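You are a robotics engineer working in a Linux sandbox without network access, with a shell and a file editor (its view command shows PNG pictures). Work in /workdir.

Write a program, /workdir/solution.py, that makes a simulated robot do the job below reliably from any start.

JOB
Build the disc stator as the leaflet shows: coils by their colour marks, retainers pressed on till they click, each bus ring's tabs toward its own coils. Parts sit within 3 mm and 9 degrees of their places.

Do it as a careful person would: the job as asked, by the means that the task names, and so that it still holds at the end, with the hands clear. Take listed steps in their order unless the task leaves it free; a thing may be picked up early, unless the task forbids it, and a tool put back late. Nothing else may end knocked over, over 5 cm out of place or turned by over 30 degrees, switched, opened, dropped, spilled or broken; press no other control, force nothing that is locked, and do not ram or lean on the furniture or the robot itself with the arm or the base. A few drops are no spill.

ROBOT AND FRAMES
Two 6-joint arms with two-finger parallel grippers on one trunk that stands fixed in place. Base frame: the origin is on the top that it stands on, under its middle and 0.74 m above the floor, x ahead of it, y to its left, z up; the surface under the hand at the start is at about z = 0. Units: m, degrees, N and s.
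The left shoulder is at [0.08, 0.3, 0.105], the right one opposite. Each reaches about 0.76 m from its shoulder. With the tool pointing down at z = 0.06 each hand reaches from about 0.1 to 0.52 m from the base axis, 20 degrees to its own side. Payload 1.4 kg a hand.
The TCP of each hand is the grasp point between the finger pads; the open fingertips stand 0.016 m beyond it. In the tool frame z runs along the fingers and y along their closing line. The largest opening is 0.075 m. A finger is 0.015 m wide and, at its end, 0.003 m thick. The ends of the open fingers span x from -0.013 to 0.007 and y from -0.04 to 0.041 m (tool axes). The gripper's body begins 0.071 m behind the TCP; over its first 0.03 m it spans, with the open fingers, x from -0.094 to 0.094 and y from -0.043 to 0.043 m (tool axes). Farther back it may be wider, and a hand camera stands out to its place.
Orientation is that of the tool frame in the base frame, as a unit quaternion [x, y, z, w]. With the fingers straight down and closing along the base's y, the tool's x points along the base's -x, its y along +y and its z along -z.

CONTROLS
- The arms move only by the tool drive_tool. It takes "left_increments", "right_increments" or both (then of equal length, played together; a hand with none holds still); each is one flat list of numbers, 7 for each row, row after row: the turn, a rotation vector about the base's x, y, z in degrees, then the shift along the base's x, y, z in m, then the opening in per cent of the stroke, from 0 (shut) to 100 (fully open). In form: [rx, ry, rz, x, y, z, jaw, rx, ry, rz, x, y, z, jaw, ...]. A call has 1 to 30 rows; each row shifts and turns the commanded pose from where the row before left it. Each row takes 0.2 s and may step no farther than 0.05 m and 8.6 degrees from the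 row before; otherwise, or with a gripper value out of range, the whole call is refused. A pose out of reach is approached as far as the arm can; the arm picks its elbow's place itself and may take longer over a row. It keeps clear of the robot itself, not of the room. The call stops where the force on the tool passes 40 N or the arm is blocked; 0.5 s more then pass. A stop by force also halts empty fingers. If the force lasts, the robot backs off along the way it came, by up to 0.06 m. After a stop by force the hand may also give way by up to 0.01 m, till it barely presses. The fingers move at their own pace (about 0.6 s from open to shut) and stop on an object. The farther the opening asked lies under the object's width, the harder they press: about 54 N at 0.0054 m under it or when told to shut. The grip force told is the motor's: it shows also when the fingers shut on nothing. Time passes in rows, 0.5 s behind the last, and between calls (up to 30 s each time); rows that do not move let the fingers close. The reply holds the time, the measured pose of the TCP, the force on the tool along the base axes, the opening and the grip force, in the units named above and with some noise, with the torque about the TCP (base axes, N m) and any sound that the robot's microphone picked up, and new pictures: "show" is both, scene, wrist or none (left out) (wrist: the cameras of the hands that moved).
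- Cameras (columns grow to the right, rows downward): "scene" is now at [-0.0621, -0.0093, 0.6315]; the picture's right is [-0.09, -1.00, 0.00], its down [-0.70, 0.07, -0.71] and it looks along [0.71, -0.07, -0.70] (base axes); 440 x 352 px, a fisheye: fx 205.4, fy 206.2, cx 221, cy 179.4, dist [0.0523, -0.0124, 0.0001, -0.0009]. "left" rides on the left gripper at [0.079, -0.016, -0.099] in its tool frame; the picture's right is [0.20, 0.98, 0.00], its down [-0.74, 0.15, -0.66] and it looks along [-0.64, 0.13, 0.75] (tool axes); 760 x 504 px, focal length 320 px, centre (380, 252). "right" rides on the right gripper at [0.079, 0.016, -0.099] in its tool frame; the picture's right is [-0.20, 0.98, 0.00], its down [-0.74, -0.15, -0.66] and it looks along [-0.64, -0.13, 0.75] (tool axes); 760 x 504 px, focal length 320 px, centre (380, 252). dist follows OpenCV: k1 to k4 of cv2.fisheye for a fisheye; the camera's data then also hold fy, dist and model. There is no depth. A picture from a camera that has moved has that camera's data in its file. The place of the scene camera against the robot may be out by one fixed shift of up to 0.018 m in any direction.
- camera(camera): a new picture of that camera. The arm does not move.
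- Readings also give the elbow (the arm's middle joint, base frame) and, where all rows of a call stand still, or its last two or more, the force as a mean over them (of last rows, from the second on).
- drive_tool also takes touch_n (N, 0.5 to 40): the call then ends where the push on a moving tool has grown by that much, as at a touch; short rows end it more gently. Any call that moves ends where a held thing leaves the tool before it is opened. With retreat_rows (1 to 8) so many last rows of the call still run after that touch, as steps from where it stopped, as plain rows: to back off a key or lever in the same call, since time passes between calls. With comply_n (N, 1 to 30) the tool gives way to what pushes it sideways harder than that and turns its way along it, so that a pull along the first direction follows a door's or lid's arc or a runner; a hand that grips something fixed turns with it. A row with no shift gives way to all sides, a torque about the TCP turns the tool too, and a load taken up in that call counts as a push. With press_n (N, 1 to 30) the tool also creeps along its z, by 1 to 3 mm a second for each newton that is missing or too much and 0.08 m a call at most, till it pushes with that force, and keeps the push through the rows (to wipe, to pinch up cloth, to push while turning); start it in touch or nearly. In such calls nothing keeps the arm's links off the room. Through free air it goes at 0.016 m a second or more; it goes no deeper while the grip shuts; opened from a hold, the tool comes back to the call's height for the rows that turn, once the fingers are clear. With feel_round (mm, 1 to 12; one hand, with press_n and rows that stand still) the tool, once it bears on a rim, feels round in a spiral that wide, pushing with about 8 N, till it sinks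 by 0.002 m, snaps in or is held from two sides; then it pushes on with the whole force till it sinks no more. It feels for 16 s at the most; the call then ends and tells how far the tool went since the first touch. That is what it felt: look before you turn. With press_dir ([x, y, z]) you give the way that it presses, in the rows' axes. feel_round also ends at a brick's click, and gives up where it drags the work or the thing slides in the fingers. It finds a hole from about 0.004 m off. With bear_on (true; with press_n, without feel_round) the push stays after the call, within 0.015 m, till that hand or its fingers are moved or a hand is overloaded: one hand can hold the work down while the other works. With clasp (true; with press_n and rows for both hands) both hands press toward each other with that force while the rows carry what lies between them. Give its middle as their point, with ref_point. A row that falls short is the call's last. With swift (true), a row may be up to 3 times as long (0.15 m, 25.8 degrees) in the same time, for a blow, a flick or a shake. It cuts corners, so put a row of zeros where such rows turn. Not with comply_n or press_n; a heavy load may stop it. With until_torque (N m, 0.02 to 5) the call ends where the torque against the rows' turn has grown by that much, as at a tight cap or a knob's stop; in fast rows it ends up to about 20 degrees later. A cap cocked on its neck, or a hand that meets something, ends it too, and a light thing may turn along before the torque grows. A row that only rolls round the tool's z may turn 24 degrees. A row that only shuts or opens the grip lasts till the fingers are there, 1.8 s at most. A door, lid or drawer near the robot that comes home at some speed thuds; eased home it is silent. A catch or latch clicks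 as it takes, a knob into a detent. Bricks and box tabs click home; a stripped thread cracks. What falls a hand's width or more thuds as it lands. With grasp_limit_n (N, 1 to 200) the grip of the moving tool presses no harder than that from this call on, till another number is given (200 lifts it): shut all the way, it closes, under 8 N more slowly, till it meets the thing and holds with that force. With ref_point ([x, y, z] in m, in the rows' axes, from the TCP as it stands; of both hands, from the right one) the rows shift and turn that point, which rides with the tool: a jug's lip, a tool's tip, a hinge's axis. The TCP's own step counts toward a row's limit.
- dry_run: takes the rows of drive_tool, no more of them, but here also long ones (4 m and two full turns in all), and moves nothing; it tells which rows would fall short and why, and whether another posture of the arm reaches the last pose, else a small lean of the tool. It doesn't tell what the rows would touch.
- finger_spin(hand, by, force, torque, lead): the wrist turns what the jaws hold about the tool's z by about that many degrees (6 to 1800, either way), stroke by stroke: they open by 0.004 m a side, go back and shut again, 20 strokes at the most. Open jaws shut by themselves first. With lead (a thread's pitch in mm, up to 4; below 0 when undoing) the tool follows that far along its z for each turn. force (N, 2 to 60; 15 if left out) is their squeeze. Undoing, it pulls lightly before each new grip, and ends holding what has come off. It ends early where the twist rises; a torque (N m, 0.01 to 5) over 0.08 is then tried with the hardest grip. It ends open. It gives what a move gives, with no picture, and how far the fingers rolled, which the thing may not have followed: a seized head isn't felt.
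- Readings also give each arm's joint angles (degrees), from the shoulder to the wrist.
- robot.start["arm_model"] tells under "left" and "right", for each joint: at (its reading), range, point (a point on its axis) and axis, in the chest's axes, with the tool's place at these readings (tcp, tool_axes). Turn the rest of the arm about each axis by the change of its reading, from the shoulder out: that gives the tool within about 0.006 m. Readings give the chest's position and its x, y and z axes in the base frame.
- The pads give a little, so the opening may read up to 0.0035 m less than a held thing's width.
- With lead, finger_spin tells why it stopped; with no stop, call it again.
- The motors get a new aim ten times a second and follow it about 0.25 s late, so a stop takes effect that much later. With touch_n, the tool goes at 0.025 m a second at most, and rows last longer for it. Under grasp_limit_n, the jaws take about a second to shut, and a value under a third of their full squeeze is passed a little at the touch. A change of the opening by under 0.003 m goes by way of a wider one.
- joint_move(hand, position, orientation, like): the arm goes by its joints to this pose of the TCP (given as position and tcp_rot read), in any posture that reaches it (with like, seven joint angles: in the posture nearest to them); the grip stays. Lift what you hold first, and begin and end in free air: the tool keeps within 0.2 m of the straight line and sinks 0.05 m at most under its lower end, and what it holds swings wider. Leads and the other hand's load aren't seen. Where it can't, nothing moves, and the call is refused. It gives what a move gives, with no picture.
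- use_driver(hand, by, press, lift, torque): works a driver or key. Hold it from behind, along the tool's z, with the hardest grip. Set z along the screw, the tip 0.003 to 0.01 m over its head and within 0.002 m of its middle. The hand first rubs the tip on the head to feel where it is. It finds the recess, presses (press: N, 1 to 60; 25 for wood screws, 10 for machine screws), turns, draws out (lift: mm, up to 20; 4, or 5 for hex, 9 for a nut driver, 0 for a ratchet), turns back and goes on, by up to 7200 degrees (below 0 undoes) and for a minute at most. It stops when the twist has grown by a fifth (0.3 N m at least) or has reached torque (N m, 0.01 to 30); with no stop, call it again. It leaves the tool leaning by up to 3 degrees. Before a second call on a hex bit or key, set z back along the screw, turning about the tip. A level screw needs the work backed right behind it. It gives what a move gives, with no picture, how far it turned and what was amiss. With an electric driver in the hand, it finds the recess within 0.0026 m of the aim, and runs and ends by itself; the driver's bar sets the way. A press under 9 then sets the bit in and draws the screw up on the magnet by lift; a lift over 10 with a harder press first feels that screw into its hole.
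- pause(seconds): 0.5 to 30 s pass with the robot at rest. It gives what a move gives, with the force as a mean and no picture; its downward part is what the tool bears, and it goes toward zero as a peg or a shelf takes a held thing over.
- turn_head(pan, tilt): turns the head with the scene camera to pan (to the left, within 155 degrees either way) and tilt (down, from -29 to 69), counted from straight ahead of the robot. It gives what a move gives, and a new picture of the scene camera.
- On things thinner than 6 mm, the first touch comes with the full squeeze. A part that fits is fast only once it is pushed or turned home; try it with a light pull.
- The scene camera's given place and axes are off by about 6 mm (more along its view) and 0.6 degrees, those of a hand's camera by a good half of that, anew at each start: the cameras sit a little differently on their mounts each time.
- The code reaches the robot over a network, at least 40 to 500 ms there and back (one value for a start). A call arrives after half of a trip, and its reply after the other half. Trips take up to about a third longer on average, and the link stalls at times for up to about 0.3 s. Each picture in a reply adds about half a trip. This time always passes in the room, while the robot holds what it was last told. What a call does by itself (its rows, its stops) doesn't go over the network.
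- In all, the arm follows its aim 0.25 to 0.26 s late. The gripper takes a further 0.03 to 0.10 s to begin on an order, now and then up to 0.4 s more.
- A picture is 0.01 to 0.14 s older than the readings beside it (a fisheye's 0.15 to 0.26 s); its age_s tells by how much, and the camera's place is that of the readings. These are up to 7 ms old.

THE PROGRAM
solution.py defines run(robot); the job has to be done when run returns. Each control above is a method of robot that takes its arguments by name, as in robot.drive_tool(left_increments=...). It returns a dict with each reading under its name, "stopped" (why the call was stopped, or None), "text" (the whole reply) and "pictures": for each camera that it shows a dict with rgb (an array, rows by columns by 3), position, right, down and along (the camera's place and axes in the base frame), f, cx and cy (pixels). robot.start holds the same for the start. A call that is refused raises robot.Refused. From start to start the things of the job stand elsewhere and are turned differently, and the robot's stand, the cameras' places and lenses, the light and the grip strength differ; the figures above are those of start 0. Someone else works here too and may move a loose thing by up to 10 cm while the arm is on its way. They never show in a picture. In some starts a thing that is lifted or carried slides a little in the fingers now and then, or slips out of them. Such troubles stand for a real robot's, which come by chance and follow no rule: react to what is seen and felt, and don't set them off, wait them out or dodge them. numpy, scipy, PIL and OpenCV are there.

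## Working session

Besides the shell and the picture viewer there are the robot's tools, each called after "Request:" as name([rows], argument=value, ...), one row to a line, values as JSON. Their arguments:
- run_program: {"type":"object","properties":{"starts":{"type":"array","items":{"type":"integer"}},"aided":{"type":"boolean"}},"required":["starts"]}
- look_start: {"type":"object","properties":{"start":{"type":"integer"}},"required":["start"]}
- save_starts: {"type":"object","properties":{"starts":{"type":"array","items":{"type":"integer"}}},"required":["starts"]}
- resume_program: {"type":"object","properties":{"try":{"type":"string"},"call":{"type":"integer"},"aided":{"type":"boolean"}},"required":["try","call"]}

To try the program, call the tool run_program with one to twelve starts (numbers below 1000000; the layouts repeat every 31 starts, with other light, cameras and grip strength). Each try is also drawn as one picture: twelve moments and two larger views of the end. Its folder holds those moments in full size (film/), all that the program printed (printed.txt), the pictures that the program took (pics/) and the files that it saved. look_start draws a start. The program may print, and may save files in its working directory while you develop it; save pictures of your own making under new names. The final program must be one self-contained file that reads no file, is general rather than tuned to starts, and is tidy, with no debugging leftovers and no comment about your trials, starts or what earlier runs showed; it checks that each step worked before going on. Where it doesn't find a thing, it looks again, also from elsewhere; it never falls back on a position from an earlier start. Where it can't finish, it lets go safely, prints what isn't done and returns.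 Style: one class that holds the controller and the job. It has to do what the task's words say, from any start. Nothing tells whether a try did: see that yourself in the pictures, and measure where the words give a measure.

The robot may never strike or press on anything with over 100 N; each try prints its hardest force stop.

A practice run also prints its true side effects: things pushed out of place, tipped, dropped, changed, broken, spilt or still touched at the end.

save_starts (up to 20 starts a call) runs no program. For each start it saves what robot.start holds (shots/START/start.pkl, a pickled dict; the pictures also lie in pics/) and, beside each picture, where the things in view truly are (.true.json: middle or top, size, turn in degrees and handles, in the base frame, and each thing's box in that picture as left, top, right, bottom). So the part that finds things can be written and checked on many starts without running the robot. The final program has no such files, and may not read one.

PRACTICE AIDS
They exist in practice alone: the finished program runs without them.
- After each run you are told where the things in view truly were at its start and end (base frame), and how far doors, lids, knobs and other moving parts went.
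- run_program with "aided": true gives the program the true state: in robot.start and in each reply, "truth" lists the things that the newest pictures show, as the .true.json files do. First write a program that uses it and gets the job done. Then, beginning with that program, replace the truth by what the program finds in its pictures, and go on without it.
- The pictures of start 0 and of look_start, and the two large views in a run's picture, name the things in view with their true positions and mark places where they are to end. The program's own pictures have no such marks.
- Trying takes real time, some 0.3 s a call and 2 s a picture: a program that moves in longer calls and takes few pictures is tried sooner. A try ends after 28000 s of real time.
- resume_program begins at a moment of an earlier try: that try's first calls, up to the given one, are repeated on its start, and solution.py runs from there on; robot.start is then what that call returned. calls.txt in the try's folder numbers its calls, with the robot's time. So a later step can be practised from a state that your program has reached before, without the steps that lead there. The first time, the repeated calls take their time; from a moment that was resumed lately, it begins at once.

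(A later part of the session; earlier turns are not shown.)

```bash
cd /workdir/src; sed -n 275,395p d_job.py; cat exp_a.py exp_b.py; cat ../dev/v3.py ../dev/t_id.py ../dev/t_plan.py ../dev/t_scene.py
```

```text
            found = max(fits + [found], key=lambda entry: entry.count)
        if found.share > 0.55:
            held.pose = inverse(tool) @ found.pose
        return found.share > 0.55

    def viewpoint(self, arm, target, turn=0, back=0, pitch=0, lean=0):
        """A pose from which the hand's camera sees a place on the table, or None."""
        heading = bearing(target[:2, 3] - arm.base[:2, 3]) + turn
        for farther in np.arange(0, 0.25, 0.03):
            for pitched in (pitch, pitch + 12):
                pose = flat(*target[:2, 3], CRUISE, heading) @ flat(-back - farther) @ pointing(0, pitched, lean)
                if self.strain(arm, pose, STROKE, self.surroundings(pose), 0.012) < 2:
                    return pose
        return None

    def look_at(self, target):
        """Looks at a place with the nearer hand."""
        for arm, turn in product(sorted(self.arms, key=lambda arm: apart(arm.base, target)), (0, 60, -60, 100, -100)):
            pose = self.viewpoint(arm, target, turn)
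            if pose is not None:
                with suppress(RuntimeError):
                    self.travel(arm, pose)
                self.notice(arm, self.snap(arm))
                return

    def notice(self, arm, view):
        """Updates the loose parts and the leaflet from a hand's view."""
        hand = self.in_hand(arm)
        found = fit(view, LEAFLET, self.leaflet, hand, (15, 15, 0.5, 0.2, 0.2, 3), (20, 10, 4, 2))
        if found.count >= 12 and found.share > 0.7:
            self.leaflet = levelled(found.pose)
        for part in list(self.loose):
            others = hand + self.surroundings(part.pose, part)
            if apart(part.pose, view.pose) < 0.35 and visible(view, part.shape, part.pose, others).mean() > 0.4:
                found = fit(view, part.shape, levelled(part.pose), others, (5, 5, 1.5, 0.7, 0.7, 5))
                part.pose = found.pose
                if found.share < 0.65 or part.shape is LUMP:
                    self.forget(part)
        lumps = []
        for shade, shapes in enumerate([*zip(COILS, RINGS), [RETAINER]]):
            for place in blobs(view, shade, hand + self.on_yoke() + [(LEAFLET, self.leaflet)]):
                if apart(place, view.pose) < 0.35 and self.is_new(place, shade):
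                    others = [thing for thing in hand + self.surroundings(place) if thing[0] is not LUMP]
                    shape, found = identify(view, shapes, place, others)
                    if not shape:
                        lumps.append(place)
                    elif self.is_new(found.pose, shade):
                        self.loose = [part for part in self.loose if part.shape is not LUMP or apart(part.pose, place) > 0.05]
                        self.loose.append(Record(shape=shape, pose=found.pose))
        for place in lumps:
            if all(apart(place, part.pose) > 0.04 for part in self.loose):
                self.loose.append(Record(shape=LUMP, pose=place))

    def forget(self, part):
        self.loose = [other for other in self.loose if other is not part]

    def is_new(self, place, shade):
        return apart(place, self.yoke) > 0.095 and not any(
            part.shape.shade == shade and apart(part.pose, place) < 0.025 for part in self.loose)

    def survey(self, pan=10):
        """Has a hand look at every patch in the scene camera's picture that is not a known part."""
        for arm in self.arms:
            if apart(tool_pose(arm), self.parking(arm)) > 0.02:
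                self.park(arm)
        scene = self.scene_view(pan)
        hints = [(place, shade) for shade in range(4)
                 for place in blobs(scene, shade, [(LEAFLET, self.leaflet)] + self.on_yoke())
                 if min(apart(place, arm.base) for arm in self.arms) < 0.7 and place[0, 3] > 0]
        for place, shade in sorted(hints, key=lambda hint: -hint[0][1, 3]):
            if self.is_new(place, shade):
                self.look_at(place)

    def find(self, shape):
        """The loose parts of that shape; looks again, and from elsewhere, while none is known."""
        sweep = [arm.base @ flat(yaw=np.sign(arm.base[1, 3]) * heading) @ flat(radius)
                 for arm in self.arms for radius, heading in product((0.3, 0.45, 0.17), (40, 0, 75, -40, -80))]
        for attempt in [lambda: None, self.survey] + [lambda place=place: self.look_at(place) for place in sweep]:
            attempt()
            parts = [part for part in self.loose if part.shape is shape]
            if parts:
                return parts
        raise RuntimeError(f'no {shape.name} is found')

    # ------------------------------------------------------------ planning

    def strain(self, arm, pose, opening, things, room):
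        """How awkward a pose is for an arm: 0 with room all round, infinite if it can't be taken."""
        angles = solve(arm, pose)
        if angles is None:
            return np.inf
        points = apply(pose, gripper_points(opening))
        gap = min(clearance(points, things), points[:27, 2].min() - 4 * MM)
        return np.inf if gap < MM else max(0, 1 - leeway(arm, angles) / 10) * 2 + max(0, 1 - gap / room) * 8

    def stroke_strain(self, arm, pose, lift, opening, things, room=0.008):
        """The strain of coming down onto a pose from so much higher."""
        low = self.strain(arm, pose, opening, things, room)
        return low if np.isinf(low) else low + self.strain(arm, raised(pose, lift), opening, things, room)

    def holds(self, arm, shape, pose, part=None):
        """The ways in which an arm can grip a part standing there, each at its least pitch."""
        things, found = self.surroundings(pose, part), []
        for way in shape.grips:
            best = None
            for pitch in (0, 12, -15, 24, -30, 34, 43):
                if best and best.cost < abs(pitch) / 6 + way.cost:
                    break
                tool = grip_pose(shape, way, pitch)
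                cost = abs(pitch) / 6 + way.cost + self.stroke_strain(arm, pose @ tool, HOVER - shape.tips,
                                                                     way.width + 12 * MM, things)
                if cost < (best.cost if best else np.inf):
                    best = Record(cost=cost, tool=tool, width=way.width, pitch=pitch)
            found += [best] if best else []
        return sorted(found, key=lambda hold: hold.cost)

    def choose_seat(self, arm, tool, shape, seats):
        """The seat, and the part's turn on it, that an arm reaches best with its tool so on the part."""
        options = [(np.inf, None, 0)]
        width = min(way.width for way in shape.grips)
        if tool[2, 2] < -np.cos(np.radians(20)):

_init = StatorBuilder.__init__
def _init2(self, robot):
    _init(self, robot)
    self.steps = [self.steps[0], (RETAINER, self.steps[3][1][::3])] + self.steps[4:]
StatorBuilder.__init__ = _init2

def _build(self):
    self.prepare()
    rng = np.random.default_rng(int(abs(self.yoke[0, 3]) * 1e6))
    spots = []
    for shape, seats in [self.steps[0], self.steps[0], self.steps[1], self.steps[1], self.steps[2], self.steps[2], self.steps[3], self.steps[3], self.steps[3], self.steps[3], self.steps[4]]:
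        try:
            parts = [p for p in self.loose if p.shape is shape and all(apart(p.pose, s) > 0.06 for s in spots)]
            opts = [(h.cost, arm, p, h) for p in parts for arm in self.arms if apart(p.pose, arm.base) < 0.5 for h in self.holds(arm, shape, levelled(p.pose), p)[:1]]
            if not opts: continue
            _, arm, part, hold = min(opts, key=lambda o: o[0])
            place = levelled(part.pose)
            self.pick(arm, part, hold)
            for _ in range(30):
                goal = flat(*place[:2, 3], 0.1) @ pointing(bearing(-tool_pose(arm)[:2, 0]), rng.uniform(-50, 50), rng.uniform(-50, 50))
                if solve(arm, goal, arm.angles) is not None and goal[2, 2] > -0.75: break
            self.move(arm, raised(tool_pose(arm), 0.03)); self.move(arm, goal, pace=0.03)
            arm.held = None; self.set_jaws(arm, STROKE)
            spots.append(place); _p('DROP', shape.name, _w(place))
            for turn, pitch in ((0, 0), (70, 10), (-70, 20)):
                pose = self.viewpoint(arm, place, turn, 0, pitch)
                if pose is not None: self.travel(arm, pose); self.snap(arm); _p('VIEW', _S.n)
        except RuntimeError as e:
            _p('ERR', e); arm.held = None; self.set_jaws(arm, STROKE)
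    for arm in self.arms: self.park(arm)
StatorBuilder.build = _build
import sys,pickle,json,glob,os,time
exec(open('/workdir/src/a_geometry.py').read()+open('/workdir/src/b_vision.py').read())
src=open('/workdir/dev/show.py').read().split("if __name__")[0].replace("exec(open('/workdir/src/core.py').read())","")
exec(src)
W=lambda T:np.r_[T[:3, 3] * 1e3, bearing(T[:2, 0]), np.degrees(np.arccos(np.clip(T[2, 2],-1,1)))].round(1)
def crop(v,centre,half,size,draw=()):
    c=image_of(v,centre[None])[0][0] if len(centre)==3 else np.array(centre); k=size/(2*half)
    M=np.array([[k,0,size/2-k*c[0]],[0,k,size/2-k*c[1]]]); im=cv2.warpAffine(v.rgb.astype(np.uint8),M,(size,size),flags=cv2.INTER_CUBIC)
    for sh,po,col,*o in draw:
        for s,r in ((sh,5),)+(((sh.signs,9),) if hasattr(sh,'signs') else ()):
            rows=visible(v,s,po,o[0] if o else [])
            for u in (image_of(v,apply(po,rows[:,:3]))[0] if len(rows) else []): cv2.circle(im,tuple(((u-c)*k*4+size*2).round().astype(int)),r,col if r==5 else (0,255,255),-1,cv2.LINE_AA,2)
    return im
exec(open('/workdir/dev/v3.py').read())
run=sys.argv[1]; L=load(run); out=[]; T=0; N=0; bad=[]
for n,e in L.items():
    if e['held'] or n<55: continue
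    v=view_of(e); F=[(finger_shape(e['width']),e['tool'])]; res=[]
    for shade,shapes in enumerate([*zip(COILS,RINGS),[RETAINER]]):
        known=[]
        for px in blobs(v,shade,F):
            g=flat(*ground(v,px,.012))
            if apart(g,e['yoke'])<0.11 or apart(g,v.pose)>0.3 or g[0,3]>0.55: continue
            t=time.time(); r=identify(v,shapes,px,F); T+=time.time()-t; N+=1
            if r.shape:
                po=right_way_up(v,r.shape,r.pose,F)
                if po[2,2]<0.98 or r.share<0.8: res.append(f"{r.shape.name}{W(po)} {r.share:.2f} s{sign_score(v,r.shape,po,F):.1f}/{sign_score(v,r.shape,po@FLIP,F):.1f}"); out.append((n,crop(v,po[:3,3],int(0.04*320/np.linalg.norm(po[:3,3]-v.pose[:3,3])),200,[(r.shape,po,(0,255,0),F)])))
            elif (px>40).all() and (px<v.size-40).all(): res.append(f"?{shade} {W(g)[:2]}"); bad.append((n,crop(v,px,60,200)))
    if res: print(n,*res)
print(T/N,N)
for name,o in (('a',out),('b',bad)):
    for n,im in o: cv2.putText(im,str(n),(5,20),0,.6,(255,255,255),2)
    if o: mont([im for n,im in o][:32],f'/workdir/view/{name}{run[-1]}.png',8)
import pickle,time,json,sys
exec(open('/workdir/src/core.py').read())
np.set_printoptions(suppress=True,linewidth=200,precision=2)
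def truth(s):
    th={}
    for c in ['scene','left','right']:
        for t in json.load(open(f'/workdir/shots/{s}/pics/000_{c}.true.json'))['things']: th[(t['name'],tuple(t['centre']))]=t
    return list(th.values())
class R:
    Refused=KeyError
S={x.name:x for x in COILS+RINGS}; S['coil retainer']=RETAINER
def setup(s,seed=None):
    r=R(); r.start=pickle.load(open(f'/workdir/shots/{s}/start.pkl','rb')); b=StatorBuilder(r)
    b.leaflet=flat(0.9,0)
    for t in truth(s):
        p=flat(*t['centre'][:2],yaw=t['yaw'])
        if 'yoke' in t['name']: b.yoke=p
        elif 'leaf' in t['name']: b.leaflet=flat(*t['centre'][:2],yaw=t['yaw']+90)@flat(-0.0965)
        elif t['name'] in S: b.loose.append(Record(shape=S[t['name']],pose=p))
    if b.yoke is None:
        p=r.start['pictures']['scene']; b.yoke=b.find_yoke(make_view(p,given_pose(p)))
    if seed is not None:
        g=np.random.default_rng(seed*100+s)
        for a in b.arms: a.bias=np.radians(g.normal(size=6)*[.6,.6,.6,1.2,2,2])
    return b
if __name__=='__main__':
  seed=int(sys.argv[1]) if len(sys.argv)>1 else None
  for s in range(31):
    b=setup(s,seed); b.find=lambda sh:[p for p in b.loose if p.shape is sh]; msg=[]; t=time.time()
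    for shape,seats in b.steps:
        n=0
        while seats and b.find(shape):
            n+=1
            try: arm,part,hold=b.choose_part(shape,seats)
            except RuntimeError as e:
                msg.append('\n  FAIL %s %s\n'%(shape.name,[p.pose[:2,3]*1e3 for p in b.find(shape)])); break
            b.loose=[p for p in b.loose if p is not part]
            arm.held=Record(shape=shape,pose=inverse(hold.tool),width=hold.width)
            cost,seat,turn=b.choose_seat(arm,hold.tool,shape,seats)
            tag=arm.name[0]+(str(hold.pitch) if hold.pitch else '')+('(%.0f)'%hold.cost if hold.cost>6 else '')
            if np.isinf(cost):
                b.loose.append(Record(shape=shape,pose=b.choose_spot(arm,seats))); msg.append(tag+'>')
                if n>14: msg.append('LOOP'); break
            else:
                seats[:]=[o for o in seats if o is not seat]; b.fitted.append(Record(shape=shape,pose=seat@flat(yaw=turn))); msg.append(tag+('[%.0f]'%cost if cost>3 else '')+' ')
            arm.held=None
        msg.append('|')
    print(s,''.join(msg),'%.0fs'%(time.time()-t))
import sys; sys.path.insert(0,'/workdir/dev')
from show import *
out=[]
for run in sys.argv[1:]:
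    d=glob.glob(f'/workdir/runs/{run}*')[0]; f=sorted(glob.glob(d+'/pics/*_scene.json'))[2][:-5]
    j=json.load(open(f+'.json')); j['rgb']=np.array(Image.open(f+'.png').convert('RGB')); v=make_view(j,given_pose(j))
    im=cv2.resize(j['rgb'],None,fx=2,fy=2,interpolation=cv2.INTER_CUBIC)
    for k in range(4):
        for b in blobs(v,k,[]):
            cv2.circle(im,tuple((image_of(v,b[None,:3,3]+(0,0,0.012))[0][0]*2+.5).round().astype(int)),13,[(255,0,0),(255,255,0),(0,128,255),(255,255,255)][k],1)
    for c,r in(((0,0),30),((0.08,0.3),48),((0.08,-0.3),48)):
        for u in image_of(v,lifted(polygon(r,16),0)+(*c,0))[0]: cv2.circle(im,tuple((u*2+.5).round().astype(int)),1,(0,255,0),-1)
    out.append(im)
mont(out,'/workdir/view/a.png',2)
```

View /workdir/start0/pics/000_scene.png

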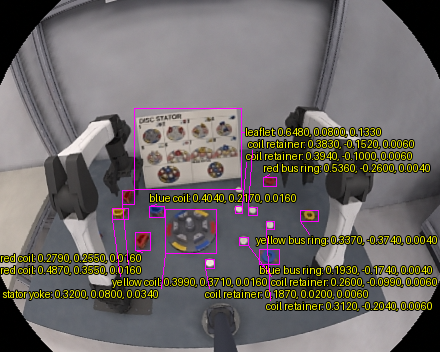

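```bash
cd /workdir/runs; echo touch10; cat 015*/dbg.txt | grep "touch_n': 10" | grep -c . ; cat 015*/dbg.txt | grep "touch_n': 10" | grep TOUCH | cut -c1-150; echo touch8;  cat 015*/dbg.txt | grep "touch_n': 8" | cut -c1-120 | head -20; echo touch4; cat 015*/dbg.txt | grep "touch_n': 4" | cut -c1-120 | head -30; echo; cat 01[245]*/dbg.txt | grep -i "left the" | cut -c1-300 | head; echo; cat 015*/dbg.txt | grep CHECK | awk '{$1="";print}' | head -100
```

```text
touch10
112
touch8
  #88 {'touch_n': 8} F [-0.1, -0.1, -0.7] z 0.0371 w 0.0325  []
  #266 {'touch_n': 8} F [0.7, -0.1, 1.0] z 0.0304 w 0.027  []
  #283 {'touch_n': 8} F [0.1, 0.3, 0.3] z 0.0305 w 0.0267  []
  #80 {'touch_n': 8} F [-1.3, -1.1, -0.3] z 0.0403 w 0.0329  []
  #305 {'touch_n': 8} F [-0.4, 0.7, 0.2] z 0.0303 w 0.0268  []
  #458 {'touch_n': 8} F [-0.5, 0.6, -0.2] z 0.0283 w 0.0265  []
  #483 {'touch_n': 8} F [-0.4, 1.1, 1.7] z 0.0282 w 0.0267  []
  #68 {'touch_n': 8} F [-0.4, -0.4, -0.2] z 0.0425 w 0.0324  []
  #72 {'touch_n': 8} F [-0.4, -0.6, -0.2] z 0.0379 w 0.0323  []
  #87 {'touch_n': 8} F [-0.6, -0.2, -0.5] z 0.0378 w 0.0323  []
  #80 {'touch_n': 8} F [1.3, 0.8, -1.4] z 0.0382 w 0.0324  []
  #95 {'touch_n': 8} F [-0.1, 0.1, -1.1] z 0.0408 w 0.0323  []
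  #110 {'touch_n': 8} F [-0.9, -2.1, -1.1] z 0.0415 w 0.0322  []
  #80 {'touch_n': 8} F [-0.8, -0.1, -0.2] z 0.037 w 0.0322  []
  #337 {'touch_n': 8} F [0.3, 0.1, 0.7] z 0.0301 w 0.0267  []
  #433 {'touch_n': 8} F [-0.7, -1.6, -0.1] z 0.0299 w 0.0426  []
  #469 {'touch_n': 8} F [0.1, -0.8, 1.1] z 0.0308 w 0.0426  []
  #505 {'touch_n': 8} F [-0.2, -0.5, 0.7] z 0.0294 w 0.0426  []
  #207 {'touch_n': 8} F [0.0, 0.5, 0.8] z 0.0274 w 0.0271  []
  #277 {'touch_n': 8} F [-0.2, -0.7, 0.4] z 0.0277 w 0.0269  []
touch4
  #89 {'touch_n': 4} F [-1.5, -0.6, -0.1] z 0.0278 w 0.0325 stopped in row 8 (left hand): TOUCH []
  #267 {'touch_n': 4} F [-0.3, 0.4, 1.7] z 0.0162 w 0.027 stopped in row 12 (left hand): TOUCH []
  #284 {'touch_n': 4} F [-0.9, -0.4, -0.5] z 0.0189 w 0.0267 stopped in row 10 (left hand): TOUCH []
  #81 {'touch_n': 4} F [-1.2, 0.0, 0.2] z 0.0304 w 0.0329 stopped in row 9 (left hand): TOUCH []
  #306 {'touch_n': 4} F [-0.1, 2.0, 1.6] z 0.0202 w 0.0268 stopped in row 8 (right hand): TOUCH []
  #459 {'touch_n': 4} F [0.0, -0.5, 2.2] z 0.0171 w 0.0265 stopped in row 9 (left hand): TOUCH []
  #484 {'touch_n': 4} F [-0.4, -0.2, 1.5] z 0.0182 w 0.0267 stopped in row 8 (left hand): TOUCH []
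  #69 {'touch_n': 4} F [-1.1, -0.3, 0.9] z 0.0347 w 0.0324 stopped in row 8 (left hand): TOUCH []
  #73 {'touch_n': 4} F [0.2, -0.3, 1.9] z 0.0291 w 0.0323 stopped in row 8 (left hand): TOUCH []
  #88 {'touch_n': 4} F [-1.9, 0.6, 0.1] z 0.0279 w 0.0323 stopped in row 8 (left hand): TOUCH []
  #81 {'touch_n': 4} F [0.4, -0.1, 2.0] z 0.0293 w 0.0324 stopped in row 8 (left hand): TOUCH []
  #96 {'touch_n': 4} F [0.0, -0.7, -0.1] z 0.0314 w 0.0323 stopped in row 8 (left hand): TOUCH []
  #111 {'touch_n': 4} F [-1.2, -0.1, -0.1] z 0.0316 w 0.0322 stopped in row 9 (left hand): TOUCH []
  #81 {'touch_n': 4} F [0.5, -0.3, 1.7] z 0.0287 w 0.0322 stopped in row 7 (left hand): TOUCH []
  #338 {'touch_n': 4} F [-0.6, -0.3, 0.8] z 0.0217 w 0.0267 stopped in row 8 (right hand): TOUCH []
  #434 {'touch_n': 4} F [-0.9, -1.4, -0.3] z 0.0231 w 0.0426 stopped in row 7 (right hand): TOUCH []
  #470 {'touch_n': 4} F [0.5, -1.3, -0.3] z 0.0229 w 0.0426 stopped in row 7 (right hand): TOUCH []
  #506 {'touch_n': 4} F [0.3, -0.6, 0.3] z 0.0219 w 0.0426 stopped in row 8 (right hand): TOUCH []
  #208 {'touch_n': 4} F [-0.4, 0.2, 1.7] z 0.0179 w 0.0271 stopped in row 8 (left hand): TOUCH []
  #278 {'touch_n': 4} F [0.1, -1.0, 2.4] z 0.0178 w 0.0269 stopped in row 9 (left hand): TOUCH []
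  #313 {'touch_n': 4} F [-0.1, -0.3, 1.2] z 0.0213 w 0.0267 stopped in row 9 (right hand): TOUCH []
  #437 {'touch_n': 4} F [-0.6, -1.5, -0.9] z 0.0188 w 0.0424 stopped in row 8 (right hand): TOUCH []
  #109 {'touch_n': 4} F [0.3, 1.2, -1.7] z 0.0328 w 0.0322 stopped in row 6 (left hand): TOUCH []
  #161 {'touch_n': 4} F [-1.2, 1.5, -0.5] z 0.0317 w 0.0563 stopped in row 7 (left hand): TOUCH []
  #291 {'touch_n': 4} F [0.0, -0.2, 1.2] z 0.0248 w 0.027 stopped in row 8 (right hand): TOUCH []
  #489 {'touch_n': 4} F [0.3, -0.1, -1.2] z 0.021 w 0.0429 stopped in row 10 (right hand): TOUCH []
  #529 {'touch_n': 4} F [0.0, -0.3, 1.0] z 0.0241 w 0.0428 stopped in row 7 (right hand): TOUCH []

  #299 {} F [-1.4, -0.6, -0.5] z 0.1093 w 0.0 stopped in row 30 (left hand): the held thing left the tool; the commanded pose is now the measured one []
  #101 {} F [0.6, 0.2, 1.0] z 0.0989 w 0.0 stopped in row 1 (left hand): the held thing left the tool; the commanded pose is now the measured one []
  #124 {} F [0.5, -0.1, 1.0] z 0.1035 w 0.0 stopped in row 2 (left hand): the held thing left the tool; the commanded pose is now the measured one []
  #80 {} F [-1.7, -0.1, 0.0] z 0.1134 w 0.0 stopped in row 8 (left hand): the held thing left the tool; the commanded pose is now the measured one []
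  #93 {} F [-2.1, -0.3, -1.5] z 0.1136 w 0.0 stopped in row 8 (left hand): the held thing left the tool; the commanded pose is now the measured one []

 CHECK 0.89 [-0.11 -0.23 -0.11 -0.11 -0.23 -0.14]
 CHECK 0.78 [-0.07 0.26 0.05 -0.09 0.49 0.06]
 CHECK 0.91 [-0.24 -0.26 -0.88 -0.73 -0.04 0.27]
 CHECK 0.91 [ 0.4 -0.27 -0.55 -0.69 0.84 0.48]
 CHECK 0.77 [ 0.41 0.04 -0.59 0.92 0.32 -0.21]
 CHECK 0.87 [-0.27 -0.1 0.06 -1.13 0.03 0.1 ]
 CHECK 0.97 [ 0.16 -0.05 -0.33 0.06 0.43 0. ]
 CHECK 0.98 [-0.05 -0.02 -0.21 -0.24 0.34 0. ]
 CHECK 0.98 [ 0.05 -0.07 -0.21 0.06 0.53 0. ]
 CHECK 0.80 [ 0.34 0.6 -0.29 -0.07 0.7 0.02]
 CHECK 0.91 [-0.35 -0.08 -0. -0.12 0.21 0.14]
 CHECK 0.78 [-0.23 0.13 -0.01 0. 0.3 -0.12]
 CHECK 0.78 [ 0.27 0.45 0.08 -0.21 0.55 0.3 ]
 CHECK 0.94 [-0.35 -0.12 -0.09 -0.91 0.21 -0.17]
 CHECK 0.77 [-0.17 -0.04 -0.26 0.97 -0.07 -0.04]
 CHECK 0.94 [-0.05 0.14 -0.22 0.19 0.41 0. ]
 CHECK 0.96 [-0.01 0.32 -0.72 -0.79 0.08 0. ]
 CHECK 0.98 [ 0.08 0.01 0.05 0.21 -0.5 -0. ]
 CHECK 0.77 [-0.13 -0.1 -0.13 0.25 -0.41 -0. ]
 CHECK 1.00 [-0.02 -0.31 -0.59 0.1 -0.01 0. ]
 CHECK 0.82 [-0.09 0.3 0.18 -0.09 -0.13 -0.18]
 CHECK 0.89 [-0.26 0. 0.09 0.16 0.13 -0. ]
 CHECK 0.95 [ 0.4 -0.15 -0.07 0.13 0.7 -0.34]
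 CHECK 0.84 [-0.48 0.1 0.18 0.29 0.01 0.2 ]
 CHECK 0.82 [-0.14 0.2 -0.04 -0.02 0.04 0.06]
 CHECK 0.98 [ 0.02 -0.27 -0.26 -0.56 0.46 0.46]
 CHECK 0.82 [-0.63 0.47 -0.13 0.17 0.17 -0.03]
 CHECK 0.83 [-0.5 0.17 0.08 -0.14 0.13 -0.18]
 CHECK 0.96 [-0.19 -0.11 -0.3 0.27 0.17 -0.27]
 CHECK 0.86 [-0.05 0.09 -0.81 -0.76 -0.18 -0.18]
 CHECK 0.75 [ 0.6 0.17 -0.82 1.01 0.47 -0.08]
 CHECK 0.99 [ 0.11 0.01 -0.45 -0.4 1.02 0. ]
 CHECK 0.99 [-0.02 -0.02 -0.2 -0.01 0.67 -0. ]
 CHECK 1.00 [ 0.22 0.07 -0.47 0.47 1.45 -0. ]
 CHECK 0.82 [-0.28 -0.2 -0.7 0.78 -0.37 0. ]
 CHECK 0.97 [ 0.05 -0.14 -0.19 0.03 0.98 -0. ]
 CHECK 0.89 [-0.12 -0.1 0.19 -0.07 0.18 0. ]
 CHECK 0.95 [-0.34 -0.44 0.94 -0.02 -0.36 -0.07]
 CHECK 0.90 [-0.52 0.22 0.89 -0.01 -0.43 0.56]
 CHECK 0.89 [ 0.04 -0.18 0.59 0.05 -0.51 -0.05]
 CHECK 0.87 [ 0.19 -0.17 -0.04 0.21 0.32 -0.07]
 CHECK 0.82 [-0.45 0.17 -0.01 0.03 0.16 -0.35]
 CHECK 0.93 [-0.24 -0.02 -0.22 -1.12 0.21 -0.07]
 CHECK 0.93 [ 0.2 -0.1 -0.43 0.08 0.2 0.08]
 CHECK 0.78 [-0.24 -0.16 -0.07 -1.17 0.08 0.22]
 CHECK 0.75 [-0.23 -0.17 -0.53 1.23 -0.27 -0.31]
 CHECK 0.98 [ 0.39 0.17 -0.97 -0.36 0.87 0. ]
 CHECK 1.00 [ 0.08 0.03 -0.39 -0.19 0.98 0. ]
 CHECK 0.91 [ 0.1 0.29 0.51 -0.82 0.57 0.01]
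 CHECK 1.00 [ 0.17 -0.02 -0.32 -0.16 0.76 0. ]
 CHECK 0.87 [ 0.02 -0.07 -0.13 0.07 -0.47 -0. ]
 CHECK 0.84 [ 0.07 0.06 0.21 -0.13 -0.02 0. ]
 CHECK 0.93 [0.39 0.22 1.67 0.02 0.44 0.36]
 CHECK 0.91 [-0.48 0.32 1.75 -0.13 -0.05 0.2 ]
 CHECK 0.87 [0.01 0.14 0.84 0.05 0.2 0.42]
 CHECK 0.82 [-0.31 0.53 -0.24 -0.27 0.74 -0.34]
 CHECK 0.94 [-0.32 -0.2 -0.05 -1.03 0.49 0.42]
 CHECK 0.96 [-0.37 -0.44 -0.33 -0.68 0.31 0.3 ]
 CHECK 0.99 [-0.04 0.11 -0.26 -0.31 -0.08 0.3 ]
 CHECK 0.87 [ 0.17 0.24 -0.81 -0.65 -0.2 -0.27]
 CHECK 0.73 [ 0.21 0.02 -0.84 0.89 0.14 -0.16]
 CHECK 0.68 [-0.06 -0.08 -0.19 -0.12 0.49 0. ]
 CHECK 0.84 [ 0.09 0.03 -0.56 -0.24 1.29 0. ]
 CHECK 0.84 [ 0.04 -0.18 -0.16 0.03 1.05 0. ]
 CHECK 0.94 [-0.1 -0. 0.09 0.08 0.54 0. ]
 CHECK 0.98 [ 0.31 -0.02 -0.67 0.24 1.22 -0. ]
 CHECK 0.99 [ 0.07 -0.02 -0.06 0.22 -1.15 0.01]
 CHECK 0.94 [ 0.52 -0.07 1.25 0.12 0.13 0.37]
 CHECK 0.86 [-0.41 0.24 1.24 -0.06 -0.29 0.16]
 CHECK 0.90 [0.21 0.02 0.69 0.05 0.25 0.31]
```

```bash
cd /workdir/runs; sed -n 1,140p 015_start2/dbg.txt | cut -c1-190; cat ../dev/show.py
```

```text
camera left [-0.04  0.1  -2.4   0.06 -0.02 -0.12] 0.9913793103448276
camera right [ 4.1   2.24 -5.61  0.11 -0.08 -0.14] 1.0
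adjust left 1 share 0.99 355 rms 0.11 [ 0.04 -0.35 -0.45 -5.19  0.4   0.01] [ 0.16 -0.07  1.23 -0.01 -0.15  0.  ] [344.4  81.7   0.   88.5   0. ]
adjust left 2 share 0.97 292 rms 0.16 [ 0.05 -0.53 -0.29 -5.32  0.51  0.87] [ 0.37  0.73  1.69  0.01 -0.03 -0.05] [344.6  82.5   0.   89.4   0. ]
adjust left 3 share 0.98 282 rms 0.42 [ 0.04  0.19 -0.95 -5.48  0.38  0.72] [-0.42  0.03  0.47 -0.1  -0.04 -0.01] [347.5  78.9   0.   89.3   0. ]
adjust left 4 share 0.97 285 rms 0.51 [ 0.04  0.25 -1.02 -5.33  0.43  0.66] [-0.13  0.3   0.38  0.01 -0.12 -0.03] [347.1  79.4   0.   89.2   0. ]
adjust left 5 share 0.96 321 rms 0.62 [ 0.04  0.17 -0.79 -5.48  0.45  0.78] [-0.15  0.1  -0.26  0.03 -0.11 -0.02] [346.9  79.7   0.   89.4   0. ]
adjust left 6 share 1.00 244 rms 0.60 [ 0.04  0.14 -0.73 -5.47  0.44  0.92] [-0.06 -0.14 -0.37 -0.02 -0.11 -0.02] [346.4  79.9   0.   89.5   0. ]
adjust right 1 share 0.98 314 rms 0.35 [-2.45  1.19 -0.26  0.38 -0.59 -4.92] [-10.8   -3.85  -4.71  -0.07   0.24  -0.02] [343.4  78.6   0.   88.5   0. ]
adjust right 2 share 0.97 224 rms 0.41 [-2.45  0.61  0.19  0.42 -0.58 -4.13] [-11.22  -4.14  -2.    -0.03   0.32  -0.01] [342.9  78.6   0.   87.7   0. ]
adjust right 3 share 0.98 295 rms 0.68 [-2.15  0.46 -0.13  1.   -0.4  -4.02] [-2.46  1.16 -1.2  -0.11  0.21 -0.13] [331.5  74.8   0.   88.    0. ]
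adjust right 4 share 0.97 323 rms 0.57 [-2.05  0.43  0.16  0.93 -0.44 -4.07] [-1.83  1.05 -2.21 -0.08  0.07 -0.12] [329.8  74.1   0.   88.2   0. ]
adjust right 5 share 0.97 310 rms 0.49 [-1.99  0.4   0.31  0.88 -0.45 -4.2 ] [-1.6   0.41 -2.63 -0.12  0.02 -0.1 ] [329.2  73.4   0.   88.4   0. ]
survey
  #28 look [248.6 498.7   0.    0.    0. ]
  #30 look [210.7 390.6   0.    0.    0. ]
  #32 look [235.9 231.6   0.    0.    0. ]
  #34 look [ 222.7 -107.1    0.     0.     0. ]
  #37 look [ 149.6 -205.6    0.     0.     0. ]
  #39 look [ 305.5 -353.6    0.     0.     0. ]
  #41 look [ 276.9 -568.     0.     0.     0. ]
leaflet [559.3  79.9   0.    6.9   0. ] 
    red coil[396.4 395.2   1.1  53.7   0.1] 
    yellow coil[443.  476.   -0.2 111.8   0.3] 
    blue coil[ 233.8  489.1    1.1 -139.8    0.3] 
    yellow coil[200.4 379.8   1.8 110.8   0.5] 
    blue coil[ 465.6  258.1   -0.3 -175.7    0.5] 
    red coil[233.2 227.1   1.6 169.4   0.9] 
    red bus ring[ 364.  -282.6   -1.2  148.6    0.2] 
    retainer[ 203.1 -111.3   -0.8   -0.1    0.1] 
    retainer[ 322.6 -126.    -0.2   -3.9    0.1] 
    retainer[316.8 -72.9  -1.   -7.3   0.1] 
    blue bus ring[ 130.1 -209.     1.8   57.9    0.4] 
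    retainer[ 224.1 -240.4   -0.6    0.9    0.2] 
    unknown thing[320.1 -11.9   0.    0.    0. ] 
    unknown thing[264.8  14.3   0.    0.    0. ] 
    yellow bus ring[ 279.7 -361.8    0.8   82.6    0.4] 
    retainer[ 372.2 -201.5   -0.3    4.3    0.4]
#43 t=79.4 choose left red coil [233.2 227.1   1.6 169.4   0.9] pitch 0 w 0.033 cost 0.0 cpu 0.0
  #46 refind [233.7 226.4   1.6 169.8   0.1] tool [ 230.8  225.5   61.9 -101.2    0.2]
  #48 {'touch_n': 10} F [0.1, -1.1, 0.7] z 0.0295 w 0.0448  []
  #49 refind [234.2 225.6   1.4 169.3   0.1] tool [ 233.8  225.    30.7 -100.2    0.1]
  #51 refind [234.1 225.2   1.2 169.1   0.1] tool [ 233.1  223.8   27.5 -100.6    0.2]
  #54 held [ 0.   -0.82  0.37  0.28 -0.23  0.53] 0.95 72 w 0.0323
#54 insert left seat [51.2  0.  12.1  0.   0. ] held [ 0.1  1.5 25.9 90.   0.5]
  #56 held [-0.05  0.04  0.02  0.05  0.06  0.07] 0.92 70 w 0.0323
     yoke [344.4  79.7  -0.9  89.2   0.3] 1.00 222 ERR [ 0.75 -2.33 37.37 -0.51  0.22  0.7 ]
  #58 held [-0.09  0.11  0.12  0.02  0.19 -0.12] 0.91 69 w 0.0323
     yoke [344.8  79.6  -0.6  89.2   0.2] 0.98 211 ERR [-0.64  0.95 24.42  0.16 -0.05 -0.24]
  #60 held [-0.06  0.11  0.09  0.07  0.16 -0.02] 0.88 67 w 0.0323
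     yoke [345.6  80.   -0.6  89.4   0.2] 0.98 213 ERR [-0.88  0.59 25.15  0.19  0.14 -0.37]
  #62 held [-0.06  0.06  0.07  0.02  0.11  0.04] 0.87 66 w 0.0323
     yoke [345.6  80.2  -0.6  89.4   0.3] 0.99 213 ERR [-0.71  0.48 25.46  0.19  0.28 -0.28]
  #63 {'touch_n': 6} F [-1.3, -0.1, -1.0] z 0.0403 w 0.0323 stopped in row 13 (left hand): TOUCH []
  #64 held [ 0.05 -0.24 -0.09 -0.19 -0.26  0.12] 0.92 70 w 0.0323
     yoke [344.9  79.   -0.8  89.2   0.3] 1.00 232 ERR [-0.25  0.44  0.26  0.04  0.31 -0.07]
     yoke [344.6  80.2  -0.3  89.3   0.2] 0.99 273 
  #67 CHECK 0.82 [-0.14  0.2  -0.04 -0.02  0.04  0.06]
Fitted a red coil.
#67 t=112.5 choose left red coil [396.4 395.2   1.1  53.7   0.1] pitch 0 w 0.033 cost 0.0 cpu 0.0
  #69 refind [396.1 397.2   0.8  54.2   0.3] tool [392.8 396.9  63.5 144.    0.3]
  #71 {'touch_n': 10} F [-0.1, 0.5, 0.6] z 0.0315 w 0.045  []
  #72 refind [395.6 398.3  -0.2  54.4   0.6] tool [395.6 398.1  29.6 144.2   0.5]
  #74 refind [395.7 398.2  -0.2  54.4   0.5] tool [394.7 398.3  25.7 144.7   0.1]
  #77 held [-0.05 -0.12 -0.04  0.29 -0.12  0.11] 0.96 73 w 0.0324
#77 set down
  spot [320.  400.    0.  110.9   0. ] cpu 4.2
  #79 held [ 0.03 -0.13 -0.12 -0.04 -0.17  0.16] 0.97 74 w 0.0324
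  #80 {'touch_n': 8} F [1.3, 0.8, -1.4] z 0.0382 w 0.0324  []
  #81 {'touch_n': 4} F [0.4, -0.1, 2.0] z 0.0293 w 0.0324 stopped in row 8 (left hand): TOUCH []
#84 t=142.3 choose left red coil [318.9 400.    0.9 111.1   0.1] pitch 0 w 0.033 cost 0.0 cpu 0.0
  #86 refind [319.1 400.1   0.5 111.    0.2] tool [ 317.   399.    63.7 -158.8    0.2]
  #88 {'touch_n': 10} F [-0.1, -1.3, 0.2] z 0.0318 w 0.0451  []
  #89 refind [319.8 399.7   0.1 110.8   0.4] tool [ 318.4  399.4   28.3 -159.1    0.3]
  #92 held [-0.04 -0.02 -0.13  0.35 -0.13  0.25] 0.96 74 w 0.0323
#92 set down
  spot [320.  400.    0.  111.2   0. ] cpu 3.8
  #94 held [ 0.04 -0.11 -0.04 -0.12 -0.13  0.04] 0.97 75 w 0.0323
  #95 {'touch_n': 8} F [-0.1, 0.1, -1.1] z 0.0408 w 0.0323  []
  #96 {'touch_n': 4} F [0.0, -0.7, -0.1] z 0.0314 w 0.0323 stopped in row 8 (left hand): TOUCH []
#99 t=167.4 choose left red coil [318.2 400.3   0.6 111.    0.2] pitch 0 w 0.033 cost 0.0 cpu 0.0
  #101 refind [319.2 399.5   1.1 110.8   0.1] tool [ 316.5  398.6   64.  -159.3    0. ]
  #103 {'touch_n': 10} F [0.1, 1.0, 0.5] z 0.0318 w 0.0449  []
  #104 refind [319.6 399.7  -0.  110.7   0.4] tool [ 317.6  399.3   28.4 -159.2    0. ]
  #107 held [-0.04 -0.11 -0.07  0.46 -0.08  0.27] 0.99 76 w 0.0322
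#107 set down
  spot [320.  400.    0.  111.2   0. ] cpu 3.9
  #109 held [ 0.08 -0.1  -0.12 -0.   -0.18  0.15] 0.99 76 w 0.0322
  #110 {'touch_n': 8} F [-0.9, -2.1, -1.1] z 0.0415 w 0.0322  []
  #111 {'touch_n': 4} F [-1.2, -0.1, -0.1] z 0.0316 w 0.0322 stopped in row 9 (left hand): TOUCH []
#114 t=192.6 choose left red coil [319.3 400.5   0.6 111.1   0.2] pitch 0 w 0.033 cost 0.0 cpu 0.0
  #116 refind [319.7 400.8   0.6 110.9   0.1] tool [ 317.7  399.2   63.3 -159.1    0.1]
  #118 {'touch_n': 10} F [-1.6, -1.0, 0.0] z 0.0317 w 0.045  []
  #119 refind [320.3 400.1   0.2 110.8   0.4] tool [ 319.4  400.3   28.2 -159.1    0.3]
  #122 held [-0.11  0.21 -0.31  0.34 -0.11  0.33] 0.97 75 w 0.0325
#122 set down
  spot [320.  400.    0.  111.2   0. ] cpu 4.2
Trying the red coil again: it slipped out of the fingers.
survey
  #124 {} F [0.5, -0.1, 1.0] z 0.1035 w 0.0 stopped in row 2 (left hand): the held thing left the tool; the commanded pose is now the measured one []
Stopped: the arm was held up on its way.
Not fitted: 1 x red coil, 2 x yellow coil, 2 x blue coil, 6 x retainer, 1 x red bus ring, 1 x yellow bus ring, 1 x blue bus ring
cpu 25 real 225
import sys,pickle,json,glob,os
exec(open('/workdir/src/core.py').read())
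sys.path.insert(0,'/workdir/dev'); from mont import mont
from PIL import Image
np.set_printoptions(suppress=True,linewidth=200,precision=2)
SH={x.name:x for x in COILS+RINGS+[RETAINER]}; SH['yoke']=YOKE; SH['leaflet']=LEAFLET
def load(run):
    d=glob.glob(f'/workdir/runs/{run}*')[0]; L=pickle.load(open(d+'/log.pkl','rb'))
    files={h:sorted(f for f in glob.glob(f'{d}/pics/*_{h}.json') if not os.path.basename(f).startswith('000') and 'true' not in f) for h in('left','right')}
    for h in files:
        E=[e for e in L if e['hand']==h]
        for e,f in zip(E,files[h][len(files[h])-len(E):]): e['file']=f[:-5]
    return {e['n']:e for e in L}
def view_of(e):
    j=json.load(open(e['file']+'.json')); j['rgb']=np.array(Image.open(e['file']+'.png').convert('RGB'))
    return make_view(j,e['pose'],e['table'])
def crop(v,centre,half,size,draw=()):
    c=image_of(v,centre[None])[0][0] if len(centre)==3 else np.array(centre); k=size/(2*half)
    M=np.array([[k,0,size/2-k*c[0]],[0,k,size/2-k*c[1]]]); im=cv2.warpAffine(v.rgb.astype(np.uint8),M,(size,size),flags=cv2.INTER_CUBIC)
    for sh,po,col,*o in draw:
        m=visible(v,sh,po,o[0] if o else [])
        if m.any():
            for u in image_of(v,apply(po,sh.edges[m,:3]))[0]: cv2.circle(im,tuple(((u-c)*k*4+size*2).round().astype(int)),5,col,-1,cv2.LINE_AA,2)
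    return im
if __name__=='__main__':
    L=load(sys.argv[1]); half=int(sys.argv[2]); out=[]
    for n in sys.argv[3:]:
        plain=n.endswith('p'); e=L[int(n.strip('p'))]; v=view_of(e); F=[(finger_shape(e['width']),e['tool'])]
        print(n,[(a,round(s,2),c) for a,_,_,s,c in e['log'] if a!='leaflet'])
        dr=[] if plain else [(SH[a],q,(0,255,0) if s>.65 else (255,0,255),F) for a,p,q,s,c in e['log'] if a in SH]
        im=crop(v,apply(e['tool'],np.array([0,0,0.02])),half,400,dr); cv2.putText(im,n,(5,20),0,.7,(255,255,255),2); out.append(im)
    mont(out,'/workdir/view/a.png',min(len(out),3 if len(out) in(5,6,9) else 4))
```

```bash
cd /workdir/runs; for r in 015*; do echo $r; grep "^ *yoke" $r/dbg.txt | sed 's/.*yoke \[[^]]*\] //' | awk '{printf "%s/%s ",$1,$2}' | tr ' ' '\n' | awk -F/ '$1<0.85||$2<80' | tr '\n' ' '; echo; grep -E "^(Trying|Stopped|Not|The)" $r/dbg.txt | cut -c1-120; done; grep -h "adjust" 015*/dbg.txt | awk '{k=$2; if (k!=p && p!="") print l; p=k; l=$0} END{print l}' | cut -c1-170
```

```text
015_start1

Trying the blue coil again: it is no longer where it stood.
Trying the retainer again: the yoke is not where it was.
Trying the retainer again: the yoke is not where it was.
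Trying the retainer again: the yoke is not where it was.
Stopped: it slipped out of the fingers.
Not fitted: 3 x retainer, 1 x red bus ring, 1 x yellow bus ring, 1 x blue bus ring
015_start12
1.00/79 1.00/78 1.00/63 1.00/77 0.98/79 0.98/45 1.00/76 0.97/70 0.98/79 0.96/68 0.98/47 1.00/45 
Trying the retainer again: it is no longer where it stood.
Trying the retainer again: it is no longer where it stood.
Trying the retainer again: it is no longer where it stood.
Trying the retainer again: it is no longer where it stood.
Trying the retainer again: it is no longer where it stood.
Trying the retainer again: it is no longer where it stood.
Trying the retainer again: it is no longer where it stood.
Trying the retainer again: it does not go onto its seat.
Trying the retainer again: the yoke is not where it was.
Stopped: a retainer could not be fitted.
Not fitted: 1 x retainer, 1 x red bus ring, 1 x yellow bus ring, 1 x blue bus ring
015_start13

Stopped: no yellow coil is found.
Not fitted: 1 x yellow coil, 2 x blue coil, 6 x retainer, 1 x red bus ring, 1 x yellow bus ring, 1 x blue bus ring
015_start14

Trying the red coil again: it slipped out of the fingers.
Stopped: the arm was held up on its way.
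Not fitted: 1 x red coil, 2 x yellow coil, 2 x blue coil, 6 x retainer, 1 x red bus ring, 1 x yellow bus ring, 1 x blue 
015_start2

Trying the red coil again: it slipped out of the fingers.
Stopped: the arm was held up on its way.
Not fitted: 1 x red coil, 2 x yellow coil, 2 x blue coil, 6 x retainer, 1 x red bus ring, 1 x yellow bus ring, 1 x blue 
015_start4
0.90/76 
Trying the blue coil again: it is no longer where it stood.
Trying the blue coil again: it is no longer where it stood.
Trying the retainer again: it does not go onto its seat.
The stator is built.
015_start8
0.68/56 0.80/59 1.00/71 1.00/79 0.92/47 1.00/63 0.99/68 1.00/69 1.00/71 1.00/64 1.00/66 1.00/66 1.00/68 1.00/72 1.00/65 1.00/63 1.00/65 
Trying the retainer again: the yoke is not where it was.
Trying the retainer again: the way is out of reach.
The stator is built.
015_start9
1.00/79 0.98/63 0.98/63 1.00/50 0.99/70 0.82/182 0.76/94 0.64/87 
Trying the red coil again: it is no longer where it stood.
Trying the red coil again: it slipped out of the fingers.
Trying the red coil again: it slipped out of the fingers.
Trying the retainer again: it is no longer where it stood.
Trying the retainer again: it is no longer where it stood.
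Trying the retainer again: it is no longer where it stood.
Trying the retainer again: it is no longer where it stood.
Trying the retainer again: it is no longer where it stood.
Trying the retainer again: it is no longer where it stood.
Trying the retainer again: it is no longer where it stood.
Trying the retainer again: it is no longer where it stood.
Trying the retainer again: it is no longer where it stood.
Trying the retainer again: it is no longer where it stood.
Trying the blue bus ring again: it is no longer where it stood.
The stator is built.
adjust left 8 share 0.99 286 rms 0.89 [-0.06 -0.11  1.1  -0.45 -0.73  1.86] [ 0.61 -0.25 -4.25 -0.01 -0.02 -0.04] [317.   77.3   0.   89.6   0. ]
adjust right 5 share 0.96 301 rms 0.65 [-0.25 -0.11  0.85 -0.13 -1.31  1.21] [-0.35  0.91 -1.96 -0.25 -0.28  0.01] [319.6  82.6   0.   89.9   0. ]
adjust left 7 share 1.00 290 rms 0.85 [ 0.03 -0.14  0.63 -1.66  1.47 -0.9 ] [ 0.77 -0.3  -3.86  0.24 -0.1   0.01] [325.5 133.9   0.   90.3   0. ]
adjust right 5 share 0.99 328 rms 0.83 [ 0.88  0.64  0.26 -1.07  3.17 -1.  ] [-1.58  0.79 -4.39  0.05  0.22 -0.06] [323.4 128.8   0.   89.5   0. ]
adjust left 6 share 1.00 293 rms 0.96 [ 0.04 -0.13  2.37  4.25  2.51  1.13] [ 0.53  0.15 -5.94  0.17 -0.16 -0.05] [292.6 287.2   0.   90.7   0. ]
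adjust right 3 share 0.94 301 rms 0.46 [ 4.04 -0.01 -0.02 -2.    1.12 -1.45] [ 2.19 -0.16 -1.2   0.23 -0.59 -0.03] [294.8 288.7   0.   93.5   0. ]
adjust left 8 share 1.00 274 rms 0.87 [-0.08 -0.18  1.   -1.08  1.94  2.71] [ 0.69 -0.23 -4.28  0.11 -0.11 -0.06] [322.5  82.9   0.   90.3   0. ]
adjust right 5 share 0.97 305 rms 0.78 [-1.59  0.49  0.92  3.14 -0.27  3.7 ] [-1.1   0.3  -1.39 -0.04  0.02  0.06] [318.7  80.8   0.   88.9   0. ]
adjust left 6 share 1.00 244 rms 0.60 [ 0.04  0.14 -0.73 -5.47  0.44  0.92] [-0.06 -0.14 -0.37 -0.02 -0.11 -0.02] [346.4  79.9   0.   89.5   0. ]
adjust right 5 share 0.97 310 rms 0.49 [-1.99  0.4   0.31  0.88 -0.45 -4.2 ] [-1.6   0.41 -2.63 -0.12  0.02 -0.1 ] [329.2  73.4   0.   88.4   0. ]
adjust left 6 share 1.00 295 rms 0.64 [ 0.01 -0.21 -0.14 -3.25  1.86  1.14] [ 0.81 -0.52 -2.05 -0.01  0.06 -0.01] [337.   82.    0.   90.5   0. ]
adjust right 5 share 0.97 333 rms 0.90 [ 0.52  0.48 -0.01 -3.06  2.2  -1.03] [-1.22  0.65 -3.95 -0.08 -0.07 -0.05] [335.6  80.2   0.   89.7   0. ]
adjust left 8 share 1.00 279 rms 0.94 [-0.03 -0.09  1.09  1.34  1.53  1.94] [ 0.89 -0.12 -4.04 -0.02  0.03 -0.04] [312.2  82.4   0.   90.4   0. ]
adjust right 5 share 0.96 303 rms 0.62 [ 1.68  0.06  0.31 -0.63  1.73  0.25] [-0.1   0.93 -2.45 -0.3   0.02 -0.01] [314.9  84.    0.   91.1   0. ]
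adjust left 8 share 0.99 283 rms 1.07 [-0.12 -0.09  0.97 -1.46  0.73 -1.23] [ 0.51 -0.44 -3.97  0.17  0.09  0.03] [323.   82.7   0.   89.9   0. ]
adjust right 5 share 0.96 306 rms 0.71 [-2.17  1.19  0.82  4.07  0.3   3.38] [-0.81  0.36 -3.03 -0.08  0.13  0.05] [315.9  78.8   0.   88.4   0. ]
```

```bash
cd /workdir/runs; grep -h " insert " 015*/dbg.txt | grep " 34.3 " | sed 's/.*held//' | tr '\n' ' '; echo; grep -h -A0 "snap" 015*/dbg.txt | cut -c1-200 | head -40
```

```text
 [  -1.4   -0.5   21.  -180.     0.5]  [  -2.5   -1.1   19.3 -164.9    0.2]  [ -0.2   0.1  21.4 179.7   0.6]  [  -0.9   -1.6   18.9 -134.9    0.2]  [ -1.4  -0.5  21.4 179.8   0.8]  [ -1.8  -0.4  20.5 179.7   0.3]  [ -1.1   0.1  19.5 179.8   0.3]  [  -0.6   -2.6   19.2 -104.8    0.3]  [ 1.3  1.4 20.1 29.9  0.6]  [ 1.5  1.2 19.7 30.3  0.2]  [ 0.4  2.2 20.2 74.7  0.6]  [ 1.8  0.3 20.5 -0.1  0.9]  [  -0.4   -1.9   20.  -105.     0.4]  [ -1.5  -0.5  21.3 179.8   0.5]  [  -2.    -0.5   20.  -179.7    0.2]  [  -2.5    0.3   20.9 -180.    12.5]  [  -1.    -1.2   19.1 -119.7    0.2]  [ 1.6  2.3 19.4 44.7  0.1]  [  -2.2    0.3   19.5 -179.9    0.3]  [   0.1   -0.7   20.6 -104.7   14.8]  [  -1.7   -0.9   19.4 -164.9    0.3]  [  -1.8   -0.4   20.4 -180.     0.2]  [  -0.8   -2.1   18.8 -119.8    0.3]  [  -0.8   -1.5   19.4 -134.9    0.2]  [ -1.6  -0.4  21.1 179.8   0.1]  [ -1.8   0.4  21.6 179.9   0.7]  [  2.3  -0.2  19.9 -15.3   0.4]  [ 0.9  0.7 21.4 29.9 15.2]  [  -1.2   -0.7   19.6 -165.3    0.3]  [ -0.8  -0.4  20.4 179.7   0.2]  [ -2.1   0.3  19.6 180.    0.4]  [ -3.4   0.4  20.8 179.    0.5]  [  -2.3    0.    20.2 -180.     0.4]  [ 2.6  0.5 20.5  0.1  0.3] 
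  #196 {'touch_n': 6} F [-2.0, 2.1, -0.4] z 0.0544 w 0.027 heard: snap | stopped in row 7 (left hand): TOUCH ['heard']
--
  #219 {'touch_n': 12} F [-1.7, 0.9, 1.3] z 0.0508 w 0.0272 heard: snap | stopped in row 9 (left hand): TOUCH ['heard']
--
  #246 {'touch_n': 6} F [-1.5, -2.4, -4.1] z 0.0558 w 0.0264 heard: snap | stopped in row 7 (right hand): TOUCH ['heard']
--
  #208 {'touch_n': 6} F [-0.8, 0.2, 0.5] z 0.0513 w 0.027 heard: snap | stopped in row 7 (left hand): TOUCH ['heard']
--
  #231 {'touch_n': 6} F [1.2, 1.1, 0.2] z 0.0517 w 0.0268 heard: snap | stopped in row 7 (left hand): TOUCH ['heard']
--
  #255 {'touch_n': 12} F [-0.5, 0.9, -0.1] z 0.051 w 0.0268 heard: snap | stopped in row 5 (left hand): TOUCH ['heard']
--
  #283 {'touch_n': 12} F [0.4, -0.5, 1.5] z 0.05 w 0.0265 heard: snap | stopped in row 5 (left hand): TOUCH ['heard']
--
  #329 {'touch_n': 6} F [-1.6, 0.5, -0.3] z 0.0521 w 0.0267 heard: snap | stopped in row 7 (left hand): TOUCH ['heard']
--
  #479 {'touch_n': 6} F [0.0, -1.0, 4.3] z 0.052 w 0.0267 heard: snap | stopped in row 8 (left hand): TOUCH ['heard']
--
  #218 {'touch_n': 6} F [-0.7, 0.2, -0.7] z 0.051 w 0.027 heard: snap | stopped in row 7 (left hand): TOUCH ['heard']
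--
  #248 {'touch_n': 20} F [-1.3, 0.9, 0.1] z 0.047 w 0.027 heard: snap | stopped in row 8 (left hand): TOUCH ['heard']
--
  #277 {'touch_n': 6} F [0.0, -0.9, -3.3] z 0.055 w 0.0269 heard: snap | stopped in row 7 (right hand): TOUCH ['heard']
--
  #359 {'touch_n': 6} F [-0.9, -0.4, 0.1] z 0.0475 w 0.0269 heard: snap | stopped in row 7 (left hand): TOUCH ['heard']
--
  #383 {'touch_n': 6} F [-2.1, -1.7, -3.3] z 0.0551 w 0.0269 heard: snap | stopped in row 6 (right hand): TOUCH ['heard']
--
  #417 {'touch_n': 6} F [-1.3, 3.2, -2.6] z 0.0514 w 0.0268 heard: snap | stopped in row 8 (left hand): TOUCH ['heard']
--
  #190 {'touch_n': 6} F [1.2, -0.3, 2.3] z 0.0533 w 0.0269 heard: snap | stopped in row 7 (left hand): TOUCH ['heard']
--
  #226 {'touch_n': 6} F [0.1, -1.1, 0.3] z 0.0523 w 0.0268 heard: snap | stopped in row 8 (left hand): TOUCH ['heard']
--
  #251 {'touch_n': 20} F [-1.9, 0.8, 2.2] z 0.0518 w 0.0267 heard: snap | stopped in row 8 (left hand): TOUCH ['heard']
--
  #294 {'touch_n': 6} F [0.4, 1.9, -1.2] z 0.0533 w 0.0267 heard: snap | stopped in row 8 (left hand): TOUCH ['heard']
--
  #336 {'touch_n': 6} F [-1.0, 1.1, -1.9] z 0.0525 w 0.0267 heard: snap | stopped in row 8 (left hand): TOUCH ['heard']
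--
```

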